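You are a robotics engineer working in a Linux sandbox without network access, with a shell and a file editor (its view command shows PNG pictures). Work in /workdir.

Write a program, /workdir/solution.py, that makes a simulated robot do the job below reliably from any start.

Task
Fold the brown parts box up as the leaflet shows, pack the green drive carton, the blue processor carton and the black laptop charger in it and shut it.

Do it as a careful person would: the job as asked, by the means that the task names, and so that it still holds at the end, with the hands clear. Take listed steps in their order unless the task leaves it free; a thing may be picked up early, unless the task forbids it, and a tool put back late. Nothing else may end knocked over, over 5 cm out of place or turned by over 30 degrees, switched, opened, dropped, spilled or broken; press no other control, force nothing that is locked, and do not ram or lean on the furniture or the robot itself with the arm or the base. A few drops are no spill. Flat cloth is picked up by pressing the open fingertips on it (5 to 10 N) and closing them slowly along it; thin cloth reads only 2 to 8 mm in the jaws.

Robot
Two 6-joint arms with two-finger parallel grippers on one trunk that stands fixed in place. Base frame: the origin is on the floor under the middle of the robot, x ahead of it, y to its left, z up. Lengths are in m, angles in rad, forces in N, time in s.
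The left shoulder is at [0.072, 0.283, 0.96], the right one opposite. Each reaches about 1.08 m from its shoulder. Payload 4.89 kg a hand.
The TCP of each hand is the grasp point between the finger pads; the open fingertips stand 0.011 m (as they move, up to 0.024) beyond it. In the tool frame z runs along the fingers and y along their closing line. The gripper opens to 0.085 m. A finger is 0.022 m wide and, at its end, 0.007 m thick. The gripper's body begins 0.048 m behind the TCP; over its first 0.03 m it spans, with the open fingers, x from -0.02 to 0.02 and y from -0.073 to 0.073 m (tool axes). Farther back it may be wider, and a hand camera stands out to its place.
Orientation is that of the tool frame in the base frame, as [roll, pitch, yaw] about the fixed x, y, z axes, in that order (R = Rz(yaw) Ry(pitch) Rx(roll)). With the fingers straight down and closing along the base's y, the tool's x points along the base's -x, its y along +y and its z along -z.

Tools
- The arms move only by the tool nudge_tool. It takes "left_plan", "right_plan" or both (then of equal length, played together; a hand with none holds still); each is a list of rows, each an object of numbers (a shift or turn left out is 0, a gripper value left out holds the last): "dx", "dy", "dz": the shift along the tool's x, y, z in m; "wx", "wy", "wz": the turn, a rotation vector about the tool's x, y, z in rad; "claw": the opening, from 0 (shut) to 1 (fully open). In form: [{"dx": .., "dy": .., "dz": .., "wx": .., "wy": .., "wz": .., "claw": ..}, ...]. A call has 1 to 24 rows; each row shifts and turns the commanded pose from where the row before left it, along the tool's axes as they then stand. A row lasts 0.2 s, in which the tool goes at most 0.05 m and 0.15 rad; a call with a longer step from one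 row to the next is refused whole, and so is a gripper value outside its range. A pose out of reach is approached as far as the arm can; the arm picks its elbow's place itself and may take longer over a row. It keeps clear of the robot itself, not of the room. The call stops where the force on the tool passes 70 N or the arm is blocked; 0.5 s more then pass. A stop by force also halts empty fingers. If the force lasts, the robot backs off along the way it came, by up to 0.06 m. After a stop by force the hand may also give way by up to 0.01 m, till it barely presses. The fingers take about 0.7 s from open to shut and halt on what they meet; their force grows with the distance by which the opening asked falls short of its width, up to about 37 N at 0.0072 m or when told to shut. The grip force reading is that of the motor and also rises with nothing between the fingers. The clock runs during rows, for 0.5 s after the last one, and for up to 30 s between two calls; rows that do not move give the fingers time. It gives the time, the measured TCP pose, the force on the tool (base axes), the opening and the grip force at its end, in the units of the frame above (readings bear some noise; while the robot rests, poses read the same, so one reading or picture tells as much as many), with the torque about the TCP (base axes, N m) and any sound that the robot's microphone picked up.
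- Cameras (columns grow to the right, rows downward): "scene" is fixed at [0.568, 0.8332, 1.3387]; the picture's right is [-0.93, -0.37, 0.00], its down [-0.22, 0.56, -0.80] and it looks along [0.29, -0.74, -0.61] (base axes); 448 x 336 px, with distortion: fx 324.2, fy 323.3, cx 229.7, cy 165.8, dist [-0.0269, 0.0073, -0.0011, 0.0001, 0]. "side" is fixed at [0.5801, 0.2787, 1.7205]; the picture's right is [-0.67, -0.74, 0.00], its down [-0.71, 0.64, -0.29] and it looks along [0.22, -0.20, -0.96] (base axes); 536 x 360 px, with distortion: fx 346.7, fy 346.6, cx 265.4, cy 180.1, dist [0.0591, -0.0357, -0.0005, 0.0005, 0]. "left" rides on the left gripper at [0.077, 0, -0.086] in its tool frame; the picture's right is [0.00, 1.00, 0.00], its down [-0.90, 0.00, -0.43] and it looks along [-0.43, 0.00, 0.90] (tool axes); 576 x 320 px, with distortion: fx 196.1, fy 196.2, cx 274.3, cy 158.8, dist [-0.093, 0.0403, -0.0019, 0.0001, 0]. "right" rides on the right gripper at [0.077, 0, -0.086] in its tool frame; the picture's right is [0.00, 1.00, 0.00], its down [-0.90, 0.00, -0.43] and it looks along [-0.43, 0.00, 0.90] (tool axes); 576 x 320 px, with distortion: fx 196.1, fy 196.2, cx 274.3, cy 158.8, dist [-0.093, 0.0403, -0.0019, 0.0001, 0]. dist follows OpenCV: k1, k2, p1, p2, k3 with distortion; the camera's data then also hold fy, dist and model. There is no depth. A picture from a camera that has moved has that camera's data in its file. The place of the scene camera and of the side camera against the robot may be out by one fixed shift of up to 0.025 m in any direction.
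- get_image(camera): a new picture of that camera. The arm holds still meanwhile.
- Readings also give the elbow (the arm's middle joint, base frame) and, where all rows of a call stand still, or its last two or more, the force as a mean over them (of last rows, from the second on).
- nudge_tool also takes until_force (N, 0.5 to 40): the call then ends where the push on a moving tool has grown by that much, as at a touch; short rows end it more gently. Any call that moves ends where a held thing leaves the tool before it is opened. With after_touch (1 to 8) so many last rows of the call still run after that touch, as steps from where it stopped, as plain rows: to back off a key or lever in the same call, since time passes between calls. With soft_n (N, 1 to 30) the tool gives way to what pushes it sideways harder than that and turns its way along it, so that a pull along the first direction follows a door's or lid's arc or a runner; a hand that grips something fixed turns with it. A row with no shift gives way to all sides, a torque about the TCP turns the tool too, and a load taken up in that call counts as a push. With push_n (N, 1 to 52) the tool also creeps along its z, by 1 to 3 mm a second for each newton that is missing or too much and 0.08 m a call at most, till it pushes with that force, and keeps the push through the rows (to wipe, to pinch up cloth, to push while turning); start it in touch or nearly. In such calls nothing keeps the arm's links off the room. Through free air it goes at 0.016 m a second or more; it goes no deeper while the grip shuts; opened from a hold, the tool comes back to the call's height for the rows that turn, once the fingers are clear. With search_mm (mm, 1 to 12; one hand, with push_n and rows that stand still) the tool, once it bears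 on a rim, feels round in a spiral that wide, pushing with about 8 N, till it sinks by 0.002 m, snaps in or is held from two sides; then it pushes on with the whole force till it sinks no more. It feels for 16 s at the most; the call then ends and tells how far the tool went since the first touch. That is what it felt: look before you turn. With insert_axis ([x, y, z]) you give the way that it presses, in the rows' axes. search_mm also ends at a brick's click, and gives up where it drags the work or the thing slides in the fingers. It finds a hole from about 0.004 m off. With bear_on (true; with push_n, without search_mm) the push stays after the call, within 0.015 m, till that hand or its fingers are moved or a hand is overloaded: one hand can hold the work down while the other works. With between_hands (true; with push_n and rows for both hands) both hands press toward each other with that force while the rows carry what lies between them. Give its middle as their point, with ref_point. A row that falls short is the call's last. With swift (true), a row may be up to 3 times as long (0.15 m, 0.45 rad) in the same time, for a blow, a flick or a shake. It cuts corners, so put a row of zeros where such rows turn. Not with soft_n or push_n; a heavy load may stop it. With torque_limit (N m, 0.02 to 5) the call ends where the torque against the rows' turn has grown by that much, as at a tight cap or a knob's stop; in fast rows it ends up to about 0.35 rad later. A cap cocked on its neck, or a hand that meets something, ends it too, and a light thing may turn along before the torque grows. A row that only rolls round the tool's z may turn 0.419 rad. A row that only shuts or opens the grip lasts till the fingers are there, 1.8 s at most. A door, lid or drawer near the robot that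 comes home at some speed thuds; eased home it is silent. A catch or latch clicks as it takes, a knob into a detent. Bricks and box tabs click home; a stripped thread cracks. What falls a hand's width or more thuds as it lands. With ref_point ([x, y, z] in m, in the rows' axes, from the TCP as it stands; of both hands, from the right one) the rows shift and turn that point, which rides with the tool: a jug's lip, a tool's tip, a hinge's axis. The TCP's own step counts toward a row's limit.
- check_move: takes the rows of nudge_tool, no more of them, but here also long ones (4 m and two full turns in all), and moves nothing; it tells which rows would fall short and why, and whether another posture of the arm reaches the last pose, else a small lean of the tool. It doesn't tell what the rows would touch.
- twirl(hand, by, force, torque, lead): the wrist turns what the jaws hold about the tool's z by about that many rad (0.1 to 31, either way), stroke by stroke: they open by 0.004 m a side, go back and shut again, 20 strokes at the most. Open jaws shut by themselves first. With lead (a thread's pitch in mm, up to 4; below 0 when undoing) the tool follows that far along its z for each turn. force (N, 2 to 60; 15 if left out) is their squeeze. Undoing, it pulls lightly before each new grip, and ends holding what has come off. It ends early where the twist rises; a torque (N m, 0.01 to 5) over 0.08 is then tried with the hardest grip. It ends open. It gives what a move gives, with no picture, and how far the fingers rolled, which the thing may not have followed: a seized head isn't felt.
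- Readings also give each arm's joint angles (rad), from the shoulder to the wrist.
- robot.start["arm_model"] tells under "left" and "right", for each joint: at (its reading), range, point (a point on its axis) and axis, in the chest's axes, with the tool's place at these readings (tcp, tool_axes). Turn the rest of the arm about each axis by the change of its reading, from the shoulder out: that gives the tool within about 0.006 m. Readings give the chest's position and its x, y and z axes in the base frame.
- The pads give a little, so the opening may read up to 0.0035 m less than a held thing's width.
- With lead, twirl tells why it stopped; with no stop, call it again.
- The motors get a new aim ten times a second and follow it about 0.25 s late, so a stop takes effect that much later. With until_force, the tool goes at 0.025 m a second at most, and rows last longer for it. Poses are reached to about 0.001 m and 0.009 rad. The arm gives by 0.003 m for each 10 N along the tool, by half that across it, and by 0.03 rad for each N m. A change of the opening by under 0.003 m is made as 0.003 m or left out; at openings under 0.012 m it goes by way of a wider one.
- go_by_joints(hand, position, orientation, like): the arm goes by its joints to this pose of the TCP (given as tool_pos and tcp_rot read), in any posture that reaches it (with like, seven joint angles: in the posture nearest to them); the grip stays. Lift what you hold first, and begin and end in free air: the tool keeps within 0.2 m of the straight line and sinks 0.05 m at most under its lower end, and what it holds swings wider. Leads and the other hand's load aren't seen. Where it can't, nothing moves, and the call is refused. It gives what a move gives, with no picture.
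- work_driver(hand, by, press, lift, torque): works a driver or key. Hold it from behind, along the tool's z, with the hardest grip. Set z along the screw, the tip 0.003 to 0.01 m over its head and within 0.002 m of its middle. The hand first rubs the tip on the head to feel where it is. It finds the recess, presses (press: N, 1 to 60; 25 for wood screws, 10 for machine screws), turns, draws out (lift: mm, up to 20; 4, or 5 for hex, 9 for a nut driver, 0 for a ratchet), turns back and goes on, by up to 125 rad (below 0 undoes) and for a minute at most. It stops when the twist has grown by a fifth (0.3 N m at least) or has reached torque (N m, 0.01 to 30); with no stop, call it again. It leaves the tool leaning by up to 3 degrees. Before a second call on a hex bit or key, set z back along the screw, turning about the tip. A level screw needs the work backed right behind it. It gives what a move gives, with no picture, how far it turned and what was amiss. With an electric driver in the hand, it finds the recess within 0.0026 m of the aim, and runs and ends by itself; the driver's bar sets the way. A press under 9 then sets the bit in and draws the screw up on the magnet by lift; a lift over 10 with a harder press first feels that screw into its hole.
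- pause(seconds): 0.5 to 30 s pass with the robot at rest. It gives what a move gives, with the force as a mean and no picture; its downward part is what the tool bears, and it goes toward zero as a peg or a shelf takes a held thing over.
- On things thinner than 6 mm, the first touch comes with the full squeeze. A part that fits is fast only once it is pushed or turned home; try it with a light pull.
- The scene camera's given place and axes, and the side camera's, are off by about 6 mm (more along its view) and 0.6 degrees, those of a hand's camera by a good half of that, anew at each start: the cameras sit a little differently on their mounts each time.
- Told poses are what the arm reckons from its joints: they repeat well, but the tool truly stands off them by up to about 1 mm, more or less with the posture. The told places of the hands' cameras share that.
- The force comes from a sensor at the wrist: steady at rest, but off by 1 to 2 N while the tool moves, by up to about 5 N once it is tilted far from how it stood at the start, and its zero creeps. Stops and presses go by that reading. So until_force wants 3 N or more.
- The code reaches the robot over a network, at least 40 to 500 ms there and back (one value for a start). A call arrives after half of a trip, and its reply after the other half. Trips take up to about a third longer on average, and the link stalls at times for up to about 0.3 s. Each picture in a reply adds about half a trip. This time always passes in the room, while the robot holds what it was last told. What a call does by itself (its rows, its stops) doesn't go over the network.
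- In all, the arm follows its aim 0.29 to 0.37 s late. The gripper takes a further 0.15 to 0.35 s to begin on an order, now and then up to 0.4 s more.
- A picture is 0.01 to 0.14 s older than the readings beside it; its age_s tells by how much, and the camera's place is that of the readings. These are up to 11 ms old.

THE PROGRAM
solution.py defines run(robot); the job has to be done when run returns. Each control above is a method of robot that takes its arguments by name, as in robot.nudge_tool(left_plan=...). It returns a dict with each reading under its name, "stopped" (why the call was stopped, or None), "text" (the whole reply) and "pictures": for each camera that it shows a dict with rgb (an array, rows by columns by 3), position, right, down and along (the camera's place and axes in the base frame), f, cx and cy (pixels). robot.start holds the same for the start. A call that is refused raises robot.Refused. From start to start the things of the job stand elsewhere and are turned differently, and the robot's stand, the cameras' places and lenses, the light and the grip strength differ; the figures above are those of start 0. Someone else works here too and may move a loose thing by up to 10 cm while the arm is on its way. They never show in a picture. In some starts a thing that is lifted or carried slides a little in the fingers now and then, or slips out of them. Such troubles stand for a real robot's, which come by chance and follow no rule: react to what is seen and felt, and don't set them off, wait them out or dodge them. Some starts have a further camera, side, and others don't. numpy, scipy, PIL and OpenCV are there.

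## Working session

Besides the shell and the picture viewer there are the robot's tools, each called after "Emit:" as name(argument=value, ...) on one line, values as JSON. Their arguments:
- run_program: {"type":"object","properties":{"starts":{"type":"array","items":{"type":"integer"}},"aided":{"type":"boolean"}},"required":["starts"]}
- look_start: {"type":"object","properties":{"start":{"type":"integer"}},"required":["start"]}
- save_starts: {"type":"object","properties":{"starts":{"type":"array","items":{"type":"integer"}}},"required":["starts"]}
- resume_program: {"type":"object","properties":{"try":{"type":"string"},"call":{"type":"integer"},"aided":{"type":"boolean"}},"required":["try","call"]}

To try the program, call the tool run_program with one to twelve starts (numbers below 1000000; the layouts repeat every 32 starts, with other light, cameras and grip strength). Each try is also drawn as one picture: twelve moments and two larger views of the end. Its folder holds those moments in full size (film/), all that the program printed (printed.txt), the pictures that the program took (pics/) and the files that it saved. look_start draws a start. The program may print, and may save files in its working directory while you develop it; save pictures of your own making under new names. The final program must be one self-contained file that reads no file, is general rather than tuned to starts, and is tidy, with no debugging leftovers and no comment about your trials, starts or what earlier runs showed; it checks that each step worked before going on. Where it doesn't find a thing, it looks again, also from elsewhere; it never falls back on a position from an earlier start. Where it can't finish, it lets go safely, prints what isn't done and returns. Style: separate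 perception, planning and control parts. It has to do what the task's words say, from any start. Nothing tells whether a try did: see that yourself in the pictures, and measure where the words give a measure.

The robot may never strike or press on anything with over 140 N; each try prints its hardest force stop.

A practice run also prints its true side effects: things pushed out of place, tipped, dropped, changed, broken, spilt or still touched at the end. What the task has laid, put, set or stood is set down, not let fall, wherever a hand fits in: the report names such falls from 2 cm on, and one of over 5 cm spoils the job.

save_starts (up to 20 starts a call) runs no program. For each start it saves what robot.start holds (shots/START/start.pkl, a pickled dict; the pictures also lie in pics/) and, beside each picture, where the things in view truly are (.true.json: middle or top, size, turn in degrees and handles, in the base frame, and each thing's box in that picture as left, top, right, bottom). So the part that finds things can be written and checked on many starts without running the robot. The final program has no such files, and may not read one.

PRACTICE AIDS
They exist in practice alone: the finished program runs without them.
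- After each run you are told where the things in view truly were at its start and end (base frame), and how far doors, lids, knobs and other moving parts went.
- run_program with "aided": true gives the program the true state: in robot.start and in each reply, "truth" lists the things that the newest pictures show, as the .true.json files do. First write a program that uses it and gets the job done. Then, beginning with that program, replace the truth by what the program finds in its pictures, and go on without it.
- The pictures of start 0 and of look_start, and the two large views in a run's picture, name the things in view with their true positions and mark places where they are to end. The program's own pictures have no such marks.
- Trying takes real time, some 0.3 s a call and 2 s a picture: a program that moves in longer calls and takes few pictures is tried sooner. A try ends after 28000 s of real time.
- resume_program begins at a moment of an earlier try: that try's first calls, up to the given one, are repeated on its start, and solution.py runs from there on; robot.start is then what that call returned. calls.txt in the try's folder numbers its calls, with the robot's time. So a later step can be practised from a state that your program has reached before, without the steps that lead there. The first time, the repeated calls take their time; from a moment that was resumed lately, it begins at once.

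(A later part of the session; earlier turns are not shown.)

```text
truly, at the end (base frame, m): brown parts box middle [0.687, 0.111, 0.741], turned 0.0 degrees; green drive carton middle [0.647, 0.112, 0.752], turned 90.0 degrees; brown parts box inside top [0.687, 0.112, 0.743], turned 0.0 degrees; blue processor carton middle [0.716, 0.143, 0.753], turned -91.0 degrees; black laptop charger middle [0.716, 0.079, 0.756], turned -1.0 degrees; brown parts box wall top middle [0.687, 0.037, 0.793], turned to 80.0 degrees (shut 90.0, open 0.0); brown parts box lid flap middle [0.687, 0.045, 0.773], turned to 87.7 degrees (shut 90.0, open 0.0); brown parts box front wall middle [0.687, 0.034, 0.767], turned to 89.5 degrees (shut 90.0, open 0.0); brown parts box inner wall middle [0.687, 0.041, 0.769], turned to 99.1 degrees (shut 90.0, open 0.0); brown parts box lid middle [0.687, 0.118, 0.793], turned to 91.9 degrees (shut 90.0, open 0.0); brown parts box right front ear middle [0.749, 0.037, 0.767], turned to 89.6 degrees (shut 90.0, open 0.0); brown parts box left front ear middle [0.625, 0.037, 0.767], turned to 89.6 degrees (shut 90.0, open 0.0); brown parts box right lid wing middle [0.774, 0.114, 0.774], turned to 90.3 degrees (shut 90.0, open 0.0); brown parts box left lid wing middle [0.601, 0.115, 0.774], turned to 91.4 degrees (shut 90.0, open 0.0); brown parts box right side middle [0.778, 0.11, 0.767], turned to 90.6 degrees (shut 90.0, open 0.0); brown parts box left side middle [0.596, 0.111, 0.767], turned to 90.6 degrees (shut 90.0, open 0.0)
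truly, parts that move: brown parts box left back ear turns from 90 (shut) to 0 (open) degrees: 0 at the start, -48.3 to 166.5 on the way, 90.2 at the end; brown parts box left lid wing turns from 90 (shut) to 0 (open) degrees: 0 at the start, -4.8 to 152.9 on the way, 91.4 at the end; brown parts box back wall turns from 90 (shut) to 0 (open) degrees: -0 at the start, -0 to 90.5 on the way, 90.4 at the end; brown parts box lid turns from 90 (shut) to 0 (open) degrees: -0 at the start, -0.9 to 92.2 on the way, 91.9 at the end; brown parts box left side turns from 90 (shut) to 0 (open) degrees: 0 at the start, -2.4 to 151.7 on the way, 90.6 at the end; brown parts box lid flap turns from 90 (shut) to 0 (open) degrees: 0 at the start, 0 to 136.5 on the way, 87.7 at the end; large fan rotor turns from 0 (shut) to 360 (open) degrees: 0 at the start, 0 to 0 on the way, 0 at the end; brown parts box right lid wing turns from 90 (shut) to 0 (open) degrees: 0 at the start, 0 to 151.2 on the way, 90.3 at the end
Trying again, as the fingers don't get round the green drive carton.
The box is folded, packed and shut.

start 786360: the program ran to its end; ended at 877 s after 328 calls; force stops 0; side effects: none; picture: runs/065_start786360/film.png
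truly, at the start (base frame, m): brown parts box middle [0.775, 0.159, 0.741], turned -19.0 degrees; green drive carton middle [0.765, -0.142, 0.749], turned -22.0 degrees; brown parts box inside top [0.776, 0.161, 0.743], turned -19.0 degrees; blue processor carton middle [0.653, -0.059, 0.75], turned -117.0 degrees; black laptop charger middle [0.906, -0.122, 0.753], turned -112.0 degrees; brown parts box left side middle [0.665, 0.197, 0.741], turned to 0.0 degrees (shut 90.0, open 0.0); brown parts box left back ear middle [0.698, 0.294, 0.741], turned to 0.0 degrees (shut 90.0, open 0.0); brown parts box left front ear middle [0.631, 0.101, 0.741], turned to -0.0 degrees (shut 90.0, open 0.0); brown parts box left lid wing middle [0.741, 0.385, 0.741], turned to 0.0 degrees (shut 90.0, open 0.0); brown parts box inner wall middle [0.723, 0.008, 0.741], turned to -0.0 degrees (shut 90.0, open 0.0); brown parts box back wall middle [0.809, 0.256, 0.741], turned to -0.0 degrees (shut 90.0, open 0.0); brown parts box wall top middle [0.732, 0.035, 0.741], turned to -0.0 degrees (shut 90.0, open 0.0); brown parts box front wall middle [0.742, 0.062, 0.741], turned to -0.0 degrees (shut 90.0, open 0.0); large fan rotor middle [0.91, -0.38, 0.961], turned to 0.0 degrees (shut 0.0, open 360.0)
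truly, at the end (base frame, m): brown parts box middle [0.687, 0.113, 0.741], turned 0.0 degrees; green drive carton middle [0.645, 0.113, 0.752], turned 90.0 degrees; brown parts box inside top [0.687, 0.115, 0.743], turned 0.0 degrees; blue processor carton middle [0.714, 0.145, 0.753], turned -90.0 degrees; black laptop charger middle [0.713, 0.083, 0.756], turned 0.0 degrees; brown parts box wall top middle [0.687, 0.04, 0.793], turned to 81.2 degrees (shut 90.0, open 0.0); brown parts box lid flap middle [0.687, 0.048, 0.774], turned to 88.1 degrees (shut 90.0, open 0.0); brown parts box front wall middle [0.687, 0.036, 0.767], turned to 89.5 degrees (shut 90.0, open 0.0); brown parts box inner wall middle [0.687, 0.043, 0.768], turned to 97.9 degrees (shut 90.0, open 0.0); brown parts box lid middle [0.687, 0.12, 0.794], turned to 91.5 degrees (shut 90.0, open 0.0); brown parts box left front ear middle [0.625, 0.04, 0.767], turned to 89.6 degrees (shut 90.0, open 0.0); brown parts box right front ear middle [0.748, 0.04, 0.767], turned to 89.6 degrees (shut 90.0, open 0.0); brown parts box left lid wing middle [0.6, 0.117, 0.774], turned to 92.3 degrees (shut 90.0, open 0.0); brown parts box right lid wing middle [0.773, 0.117, 0.774], turned to 90.6 degrees (shut 90.0, open 0.0); brown parts box left side middle [0.595, 0.113, 0.767], turned to 90.8 degrees (shut 90.0, open 0.0); brown parts box right side middle [0.778, 0.113, 0.767], turned to 90.6 degrees (shut 90.0, open 0.0)
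truly, parts that move: brown parts box left side turns from 90 (shut) to 0 (open) degrees: 0 at the start, -2.3 to 151.5 on the way, 90.8 at the end; brown parts box left back ear turns from 90 (shut) to 0 (open) degrees: 0 at the start, -47.9 to 165.4 on the way, 88.8 at the end; brown parts box left front ear turns from 90 (shut) to 0 (open) degrees: -0 at the start, -47.9 to 161.9 on the way, 89.6 at the end; brown parts box left lid wing turns from 90 (shut) to 0 (open) degrees: 0 at the start, -5 to 154.3 on the way, 92.3 at the end; brown parts box inner wall turns from 90 (shut) to 0 (open) degrees: -0 at the start, -0 to 110.2 on the way, 97.9 at the end; brown parts box back wall turns from 90 (shut) to 0 (open) degrees: -0 at the start, -0.1 to 90.5 on the way, 90.4 at the end; brown parts box wall top turns from 90 (shut) to 0 (open) degrees: -0 at the start, -0 to 98.6 on the way, 81.2 at the end; brown parts box front wall turns from 90 (shut) to 0 (open) degrees: -0 at the start, -0 to 90.7 on the way, 89.5 at the end
The box is folded, packed and shut.

start 726869: the program ran to its end; ended at 914 s after 312 calls; force stops 0; side effects: none; picture: runs/065_start726869/film.png
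truly, at the start (base frame, m): brown parts box middle [0.793, 0.161, 0.741], turned 19.0 degrees; green drive carton middle [0.781, -0.126, 0.749], turned -12.0 degrees; brown parts box inside top [0.792, 0.163, 0.743], turned 19.0 degrees; blue processor carton middle [0.66, -0.139, 0.75], turned 172.0 degrees; black laptop charger middle [0.935, -0.133, 0.753], turned -94.0 degrees; brown parts box left back ear middle [0.649, 0.219, 0.741], turned to 0.0 degrees (shut 90.0, open 0.0); brown parts box left lid wing middle [0.626, 0.318, 0.741], turned to 0.0 degrees (shut 90.0, open 0.0); large fan rotor middle [0.91, -0.38, 0.961], turned to 0.0 degrees (shut 0.0, open 360.0); large case fan middle [0.91, -0.38, 0.96], turned -90.0 degrees; brown parts box left side middle [0.682, 0.123, 0.741], turned to 0.0 degrees (shut 90.0, open 0.0); brown parts box back wall middle [0.759, 0.258, 0.741], turned to -0.0 degrees (shut 90.0, open 0.0); brown parts box lid middle [0.728, 0.35, 0.741], turned to 0.0 degrees (shut 90.0, open 0.0); small fan rotor middle [0.91, -0.52, 0.961], turned to 0.0 degrees (shut 0.0, open 360.0); small case fan middle [0.91, -0.52, 0.96], turned -90.0 degrees; brown parts box lid flap middle [0.697, 0.437, 0.741], turned to 0.0 degrees (shut 90.0, open 0.0); brown parts box left front ear middle [0.716, 0.026, 0.741], turned to -0.0 degrees (shut 90.0, open 0.0)
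truly, at the end (base frame, m): brown parts box middle [0.688, 0.111, 0.741], turned 0.0 degrees; green drive carton middle [0.647, 0.112, 0.752], turned 90.0 degrees; brown parts box inside top [0.688, 0.112, 0.743], turned 0.0 degrees; blue processor carton middle [0.717, 0.143, 0.753], turned 180.0 degrees; black laptop charger middle [0.716, 0.083, 0.756], turned 0.0 degrees; brown parts box wall top middle [0.687, 0.037, 0.793], turned to 81.2 degrees (shut 90.0, open 0.0); brown parts box lid flap middle [0.687, 0.045, 0.772], turned to 87.6 degrees (shut 90.0, open 0.0); brown parts box front wall middle [0.687, 0.034, 0.767], turned to 89.5 degrees (shut 90.0, open 0.0); brown parts box inner wall middle [0.687, 0.041, 0.768], turned to 97.9 degrees (shut 90.0, open 0.0); brown parts box lid middle [0.688, 0.118, 0.793], turned to 92.1 degrees (shut 90.0, open 0.0); brown parts box right front ear middle [0.749, 0.037, 0.767], turned to 89.6 degrees (shut 90.0, open 0.0); brown parts box left front ear middle [0.625, 0.037, 0.767], turned to 89.6 degrees (shut 90.0, open 0.0); brown parts box right lid wing middle [0.774, 0.114, 0.773], turned to 91.6 degrees (shut 90.0, open 0.0); brown parts box left lid wing middle [0.601, 0.115, 0.773], turned to 92.1 degrees (shut 90.0, open 0.0); brown parts box right side middle [0.779, 0.11, 0.767], turned to 90.5 degrees (shut 90.0, open 0.0); brown parts box left side middle [0.596, 0.111, 0.767], turned to 90.7 degrees (shut 90.0, open 0.0)
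truly, parts that move: brown parts box left back ear turns from 90 (shut) to 0 (open) degrees: 0 at the start, -50.1 to 165.9 on the way, 91.1 at the end; brown parts box left lid wing turns from 90 (shut) to 0 (open) degrees: 0 at the start, -4.6 to 154 on the way, 92.1 at the end; large fan rotor turns from 0 (shut) to 360 (open) degrees: 0 at the start, 0 to 0 on the way, 0 at the end; brown parts box left side turns from 90 (shut) to 0 (open) degrees: 0 at the start, -1.8 to 152.1 on the way, 90.7 at the end; brown parts box back wall turns from 90 (shut) to 0 (open) degrees: -0 at the start, -0 to 90.5 on the way, 90.4 at the end; brown parts box lid turns from 90 (shut) to 0 (open) degrees: 0 at the start, -0.9 to 92.2 on the way, 92.1 at the end; small fan rotor turns from 0 (shut) to 360 (open) degrees: 0 at the start, 0 to 0 on the way, 0 at the end; brown parts box lid flap turns from 90 (shut) to 0 (open) degrees: 0 at the start, 0 to 136.4 on the way, 87.6 at the end
The box is folded, packed and shut.

start 251571: the program ran to its end; ended at 870 s after 342 calls; force stops 0; side effects: none; picture: runs/065_start251571/film.png
truly, at the start (base frame, m): brown parts box middle [0.778, 0.209, 0.741], turned -22.0 degrees; green drive carton middle [0.941, 0.029, 0.749], turned 91.0 degrees; brown parts box inside top [0.779, 0.21, 0.743], turned -22.0 degrees; blue processor carton middle [0.745, -0.108, 0.75], turned 172.0 degrees; black laptop charger middle [0.928, -0.093, 0.753], turned -56.0 degrees; large fan rotor middle [0.96, -0.33, 0.961], turned to 0.0 degrees (shut 0.0, open 360.0); large case fan middle [0.96, -0.33, 0.96], turned -90.0 degrees; brown parts box left side middle [0.669, 0.252, 0.741], turned to 0.0 degrees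 (shut 90.0, open 0.0); brown parts box left front ear middle [0.632, 0.156, 0.741], turned to -0.0 degrees (shut 90.0, open 0.0); brown parts box left back ear middle [0.707, 0.346, 0.741], turned to 0.0 degrees (shut 90.0, open 0.0); brown parts box inner wall middle [0.72, 0.06, 0.741], turned to -0.0 degrees (shut 90.0, open 0.0); brown parts box wall top middle [0.73, 0.087, 0.741], turned to -0.0 degrees (shut 90.0, open 0.0); brown parts box front wall middle [0.741, 0.113, 0.741], turned to -0.0 degrees (shut 90.0, open 0.0); small fan rotor middle [0.96, -0.47, 0.961], turned to 0.0 degrees (shut 0.0, open 360.0); small case fan middle [0.96, -0.47, 0.96], turned -90.0 degrees; brown parts box left lid wing middle [0.754, 0.436, 0.741], turned to 0.0 degrees (shut 90.0, open 0.0)
truly, at the end (base frame, m): brown parts box middle [0.736, 0.111, 0.741], turned 0.0 degrees; green drive carton middle [0.696, 0.112, 0.752], turned 91.0 degrees; brown parts box inside top [0.736, 0.113, 0.743], turned 0.0 degrees; blue processor carton middle [0.765, 0.143, 0.753], turned -180.0 degrees; black laptop charger middle [0.765, 0.083, 0.756], turned 0.0 degrees; brown parts box wall top middle [0.735, 0.037, 0.793], turned to 81.4 degrees (shut 90.0, open 0.0); brown parts box lid flap middle [0.735, 0.046, 0.773], turned to 87.8 degrees (shut 90.0, open 0.0); brown parts box front wall middle [0.735, 0.034, 0.767], turned to 89.5 degrees (shut 90.0, open 0.0); brown parts box inner wall middle [0.735, 0.041, 0.768], turned to 97.7 degrees (shut 90.0, open 0.0); brown parts box lid middle [0.736, 0.118, 0.793], turned to 91.9 degrees (shut 90.0, open 0.0); brown parts box right front ear middle [0.797, 0.037, 0.767], turned to 89.6 degrees (shut 90.0, open 0.0); brown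 parts box left front ear middle [0.673, 0.038, 0.767], turned to 89.6 degrees (shut 90.0, open 0.0); brown parts box right lid wing middle [0.822, 0.114, 0.774], turned to 90.5 degrees (shut 90.0, open 0.0); brown parts box left lid wing middle [0.649, 0.115, 0.774], turned to 92.6 degrees (shut 90.0, open 0.0); brown parts box right side middle [0.827, 0.111, 0.767], turned to 90.6 degrees (shut 90.0, open 0.0); brown parts box left side middle [0.644, 0.111, 0.767], turned to 90.6 degrees (shut 90.0, open 0.0)
truly, parts that move: large fan rotor turns from 0 (shut) to 360 (open) degrees: 0 at the start, 0 to 0 on the way, 0 at the end; brown parts box left side turns from 90 (shut) to 0 (open) degrees: 0 at the start, -3.2 to 152 on the way, 90.6 at the end; brown parts box left front ear turns from 90 (shut) to 0 (open) degrees: -0 at the start, -49.8 to 160.1 on the way, 89.6 at the end; brown parts box left back ear turns from 90 (shut) to 0 (open) degrees: 0 at the start, -49.7 to 165 on the way, 92 at the end; brown parts box inner wall turns from 90 (shut) to 0 (open) degrees: -0 at the start, -0 to 110.9 on the way, 97.7 at the end; brown parts box wall top turns from 90 (shut) to 0 (open) degrees: -0 at the start, -0 to 98.6 on the way, 81.4 at the end; brown parts box front wall turns from 90 (shut) to 0 (open) degrees: -0 at the start, -0 to 90.7 on the way, 89.5 at the end; small fan rotor turns from 0 (shut) to 360 (open) degrees: 0 at the start, 0 to 0 on the way, 0 at the end
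The box is folded, packed and shut.

start 116146: the program ran to its end; ended at 863 s after 319 calls; force stops 0; side effects: none; picture: runs/065_start116146/film.png
truly, at the start (base frame, m): brown parts box middle [0.778, 0.172, 0.741], turned -31.0 degrees; green drive carton middle [0.78, -0.154, 0.749], turned -140.0 degrees; brown parts box inside top [0.778, 0.173, 0.743], turned -31.0 degrees; blue processor carton middle [0.66, -0.046, 0.75], turned -159.0 degrees; black laptop charger middle [0.962, -0.059, 0.753], turned 168.0 degrees; brown parts box left side middle [0.677, 0.231, 0.741], turned to 0.0 degrees (shut 90.0, open 0.0); brown parts box left front ear middle [0.625, 0.143, 0.741], turned to -0.0 degrees (shut 90.0, open 0.0); brown parts box left back ear middle [0.729, 0.319, 0.741], turned to 0.0 degrees (shut 90.0, open 0.0); brown parts box front wall middle [0.725, 0.084, 0.741], turned to -0.0 degrees (shut 90.0, open 0.0); brown parts box wall top middle [0.711, 0.059, 0.741], turned to -0.0 degrees (shut 90.0, open 0.0); brown parts box inner wall middle [0.696, 0.034, 0.741], turned to -0.0 degrees (shut 90.0, open 0.0); brown parts box back wall middle [0.83, 0.26, 0.741], turned to -0.0 degrees (shut 90.0, open 0.0); brown parts box left lid wing middle [0.789, 0.4, 0.741], turned to 0.0 degrees (shut 90.0, open 0.0); brown parts box lid middle [0.879, 0.343, 0.741], turned to 0.0 degrees (shut 90.0, open 0.0); brown parts box right side middle [0.878, 0.112, 0.741], turned to 0.0 degrees (shut 90.0, open 0.0); brown parts box right front ear middle [0.826, 0.024, 0.741], turned to -0.0 degrees (shut 90.0, open 0.0)
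truly, at the end (base frame, m): brown parts box middle [0.686, 0.125, 0.741], turned 0.0 degrees; green drive carton middle [0.646, 0.127, 0.752], turned -90.0 degrees; brown parts box inside top [0.686, 0.127, 0.743], turned 0.0 degrees; blue processor carton middle [0.717, 0.159, 0.753], turned -90.0 degrees; black laptop charger middle [0.715, 0.098, 0.756], turned -179.0 degrees; brown parts box wall top middle [0.685, 0.052, 0.793], turned to 80.6 degrees (shut 90.0, open 0.0); brown parts box lid flap middle [0.686, 0.06, 0.772], turned to 87.5 degrees (shut 90.0, open 0.0); brown parts box front wall middle [0.685, 0.048, 0.767], turned to 89.5 degrees (shut 90.0, open 0.0); brown parts box inner wall middle [0.685, 0.056, 0.768], turned to 98.5 degrees (shut 90.0, open 0.0); brown parts box lid middle [0.686, 0.132, 0.793], turned to 92.1 degrees (shut 90.0, open 0.0); brown parts box right front ear middle [0.747, 0.051, 0.767], turned to 89.6 degrees (shut 90.0, open 0.0); brown parts box left front ear middle [0.623, 0.052, 0.767], turned to 89.6 degrees (shut 90.0, open 0.0); brown parts box right lid wing middle [0.773, 0.128, 0.773], turned to 91.5 degrees (shut 90.0, open 0.0); brown parts box left lid wing middle [0.6, 0.13, 0.773], turned to 92.4 degrees (shut 90.0, open 0.0); brown parts box right side middle [0.777, 0.125, 0.767], turned to 90.6 degrees (shut 90.0, open 0.0); brown parts box left side middle [0.595, 0.126, 0.767], turned to 90.4 degrees (shut 90.0, open 0.0)
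truly, parts that move: brown parts box left side turns from 90 (shut) to 0 (open) degrees: 0 at the start, -2.3 to 151.8 on the way, 90.4 at the end; brown parts box left front ear turns from 90 (shut) to 0 (open) degrees: -0 at the start, -48.9 to 160.5 on the way, 89.6 at the end; brown parts box left back ear turns from 90 (shut) to 0 (open) degrees: 0 at the start, -48.9 to 165.5 on the way, 89.5 at the end; brown parts box front wall turns from 90 (shut) to 0 (open) degrees: -0 at the start, -0 to 90.7 on the way, 89.5 at the end; brown parts box wall top turns from 90 (shut) to 0 (open) degrees: -0 at the start, -0 to 98.6 on the way, 80.6 at the end; brown parts box inner wall turns from 90 (shut) to 0 (open) degrees: -0 at the start, -0 to 112.3 on the way, 98.5 at the end; brown parts box back wall turns from 90 (shut) to 0 (open) degrees: -0 at the start, -0 to 90.5 on the way, 90.3 at the end; brown parts box left lid wing turns from 90 (shut) to 0 (open) degrees: 0 at the start, -4 to 154.4 on the way, 92.4 at the end
The box is folded, packed and shut.

start 4987: the program ran to its end; ended at 798 s after 317 calls; force stops 0; side effects: none; picture: runs/065_start4987/film.png
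truly, at the start (base frame, m): brown parts box middle [0.753, 0.123, 0.741], turned -5.0 degrees; green drive carton middle [0.817, -0.144, 0.749], turned 25.0 degrees; brown parts box inside top [0.753, 0.124, 0.743], turned -5.0 degrees; blue processor carton middle [0.704, -0.148, 0.75], turned 47.0 degrees; black laptop charger middle [0.941, -0.098, 0.753], turned 26.0 degrees; brown parts box left lid wing middle [0.665, 0.334, 0.741], turned to 0.0 degrees (shut 90.0, open 0.0); brown parts box lid middle [0.771, 0.321, 0.741], turned to 0.0 degrees (shut 90.0, open 0.0); large fan rotor middle [0.91, -0.38, 0.961], turned to 0.0 degrees (shut 0.0, open 360.0); large case fan middle [0.91, -0.38, 0.96], turned -90.0 degrees; brown parts box left back ear middle [0.645, 0.235, 0.741], turned to 0.0 degrees (shut 90.0, open 0.0); brown parts box back wall middle [0.762, 0.225, 0.741], turned to -0.0 degrees (shut 90.0, open 0.0); brown parts box lid flap middle [0.779, 0.413, 0.741], turned to 0.0 degrees (shut 90.0, open 0.0); brown parts box inner wall middle [0.738, -0.036, 0.741], turned to -0.0 degrees (shut 90.0, open 0.0); brown parts box right lid wing middle [0.877, 0.315, 0.741], turned to 0.0 degrees (shut 90.0, open 0.0); brown parts box wall top middle [0.741, -0.008, 0.741], turned to -0.0 degrees (shut 90.0, open 0.0); brown parts box left side middle [0.636, 0.134, 0.741], turned to 0.0 degrees (shut 90.0, open 0.0)
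truly, at the end (base frame, m): brown parts box middle [0.686, 0.113, 0.741], turned 0.0 degrees; green drive carton middle [0.645, 0.114, 0.752], turned 90.0 degrees; brown parts box inside top [0.686, 0.115, 0.743], turned 0.0 degrees; blue processor carton middle [0.714, 0.147, 0.753], turned 91.0 degrees; black laptop charger middle [0.713, 0.086, 0.756], turned 0.0 degrees; brown parts box wall top middle [0.687, 0.04, 0.793], turned to 80.5 degrees (shut 90.0, open 0.0); brown parts box lid flap middle [0.687, 0.048, 0.772], turned to 87.5 degrees (shut 90.0, open 0.0); brown parts box front wall middle [0.687, 0.037, 0.767], turned to 89.5 degrees (shut 90.0, open 0.0); brown parts box inner wall middle [0.687, 0.044, 0.769], turned to 98.6 degrees (shut 90.0, open 0.0); brown parts box lid middle [0.686, 0.12, 0.793], turned to 92.2 degrees (shut 90.0, open 0.0); brown parts box left front ear middle [0.625, 0.039, 0.767], turned to 89.6 degrees (shut 90.0, open 0.0); brown parts box right front ear middle [0.749, 0.04, 0.767], turned to 89.6 degrees (shut 90.0, open 0.0); brown parts box left lid wing middle [0.6, 0.117, 0.773], turned to 91.2 degrees (shut 90.0, open 0.0); brown parts box right lid wing middle [0.773, 0.118, 0.773], turned to 91.5 degrees (shut 90.0, open 0.0); brown parts box left side middle [0.595, 0.113, 0.767], turned to 90.5 degrees (shut 90.0, open 0.0); brown parts box right side middle [0.777, 0.114, 0.767], turned to 90.5 degrees (shut 90.0, open 0.0)
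truly, parts that move: brown parts box left lid wing turns from 90 (shut) to 0 (open) degrees: 0 at the start, -3.5 to 152.6 on the way, 91.2 at the end; brown parts box lid turns from 90 (shut) to 0 (open) degrees: 0 at the start, -0.8 to 92.2 on the way, 92.2 at the end; large fan rotor turns from 0 (shut) to 360 (open) degrees: 0 at the start, 0 to 0 on the way, 0 at the end; brown parts box left back ear turns from 90 (shut) to 0 (open) degrees: 0 at the start, -48.3 to 167 on the way, 89.8 at the end; brown parts box back wall turns from 90 (shut) to 0 (open) degrees: -0 at the start, -0.1 to 90.5 on the way, 90.4 at the end; brown parts box lid flap turns from 90 (shut) to 0 (open) degrees: 0 at the start, 0 to 136.7 on the way, 87.5 at the end; brown parts box inner wall turns from 90 (shut) to 0 (open) degrees: -0 at the start, -0 to 110.3 on the way, 98.6 at the end; brown parts box right lid wing turns from 90 (shut) to 0 (open) degrees: 0 at the start, 0 to 153 on the way, 91.5 at the end
The box is folded, packed and shut.
```

```bash
cd /workdir && cmp solution.py tmp/final_064.py && echo same && python3 -m py_compile solution.py && wc -l solution.py && grep -nE "open\(|pickle|truth|imwrite|\.save\(" solution.py | head; ls runs | tail -25
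```

```text
same
2055 solution.py
063_start14
063_start26
063_start5
064_start323045
064_start363708
064_start375147
064_start468406
064_start477984
064_start568942
064_start87617
064_start885913
064_start911970
064_start946723
064_start973681
065_start116146
065_start129031
065_start251571
065_start483440
065_start4987
065_start517007
065_start714598
065_start714964
065_start726869
065_start786360
065_start810765
```

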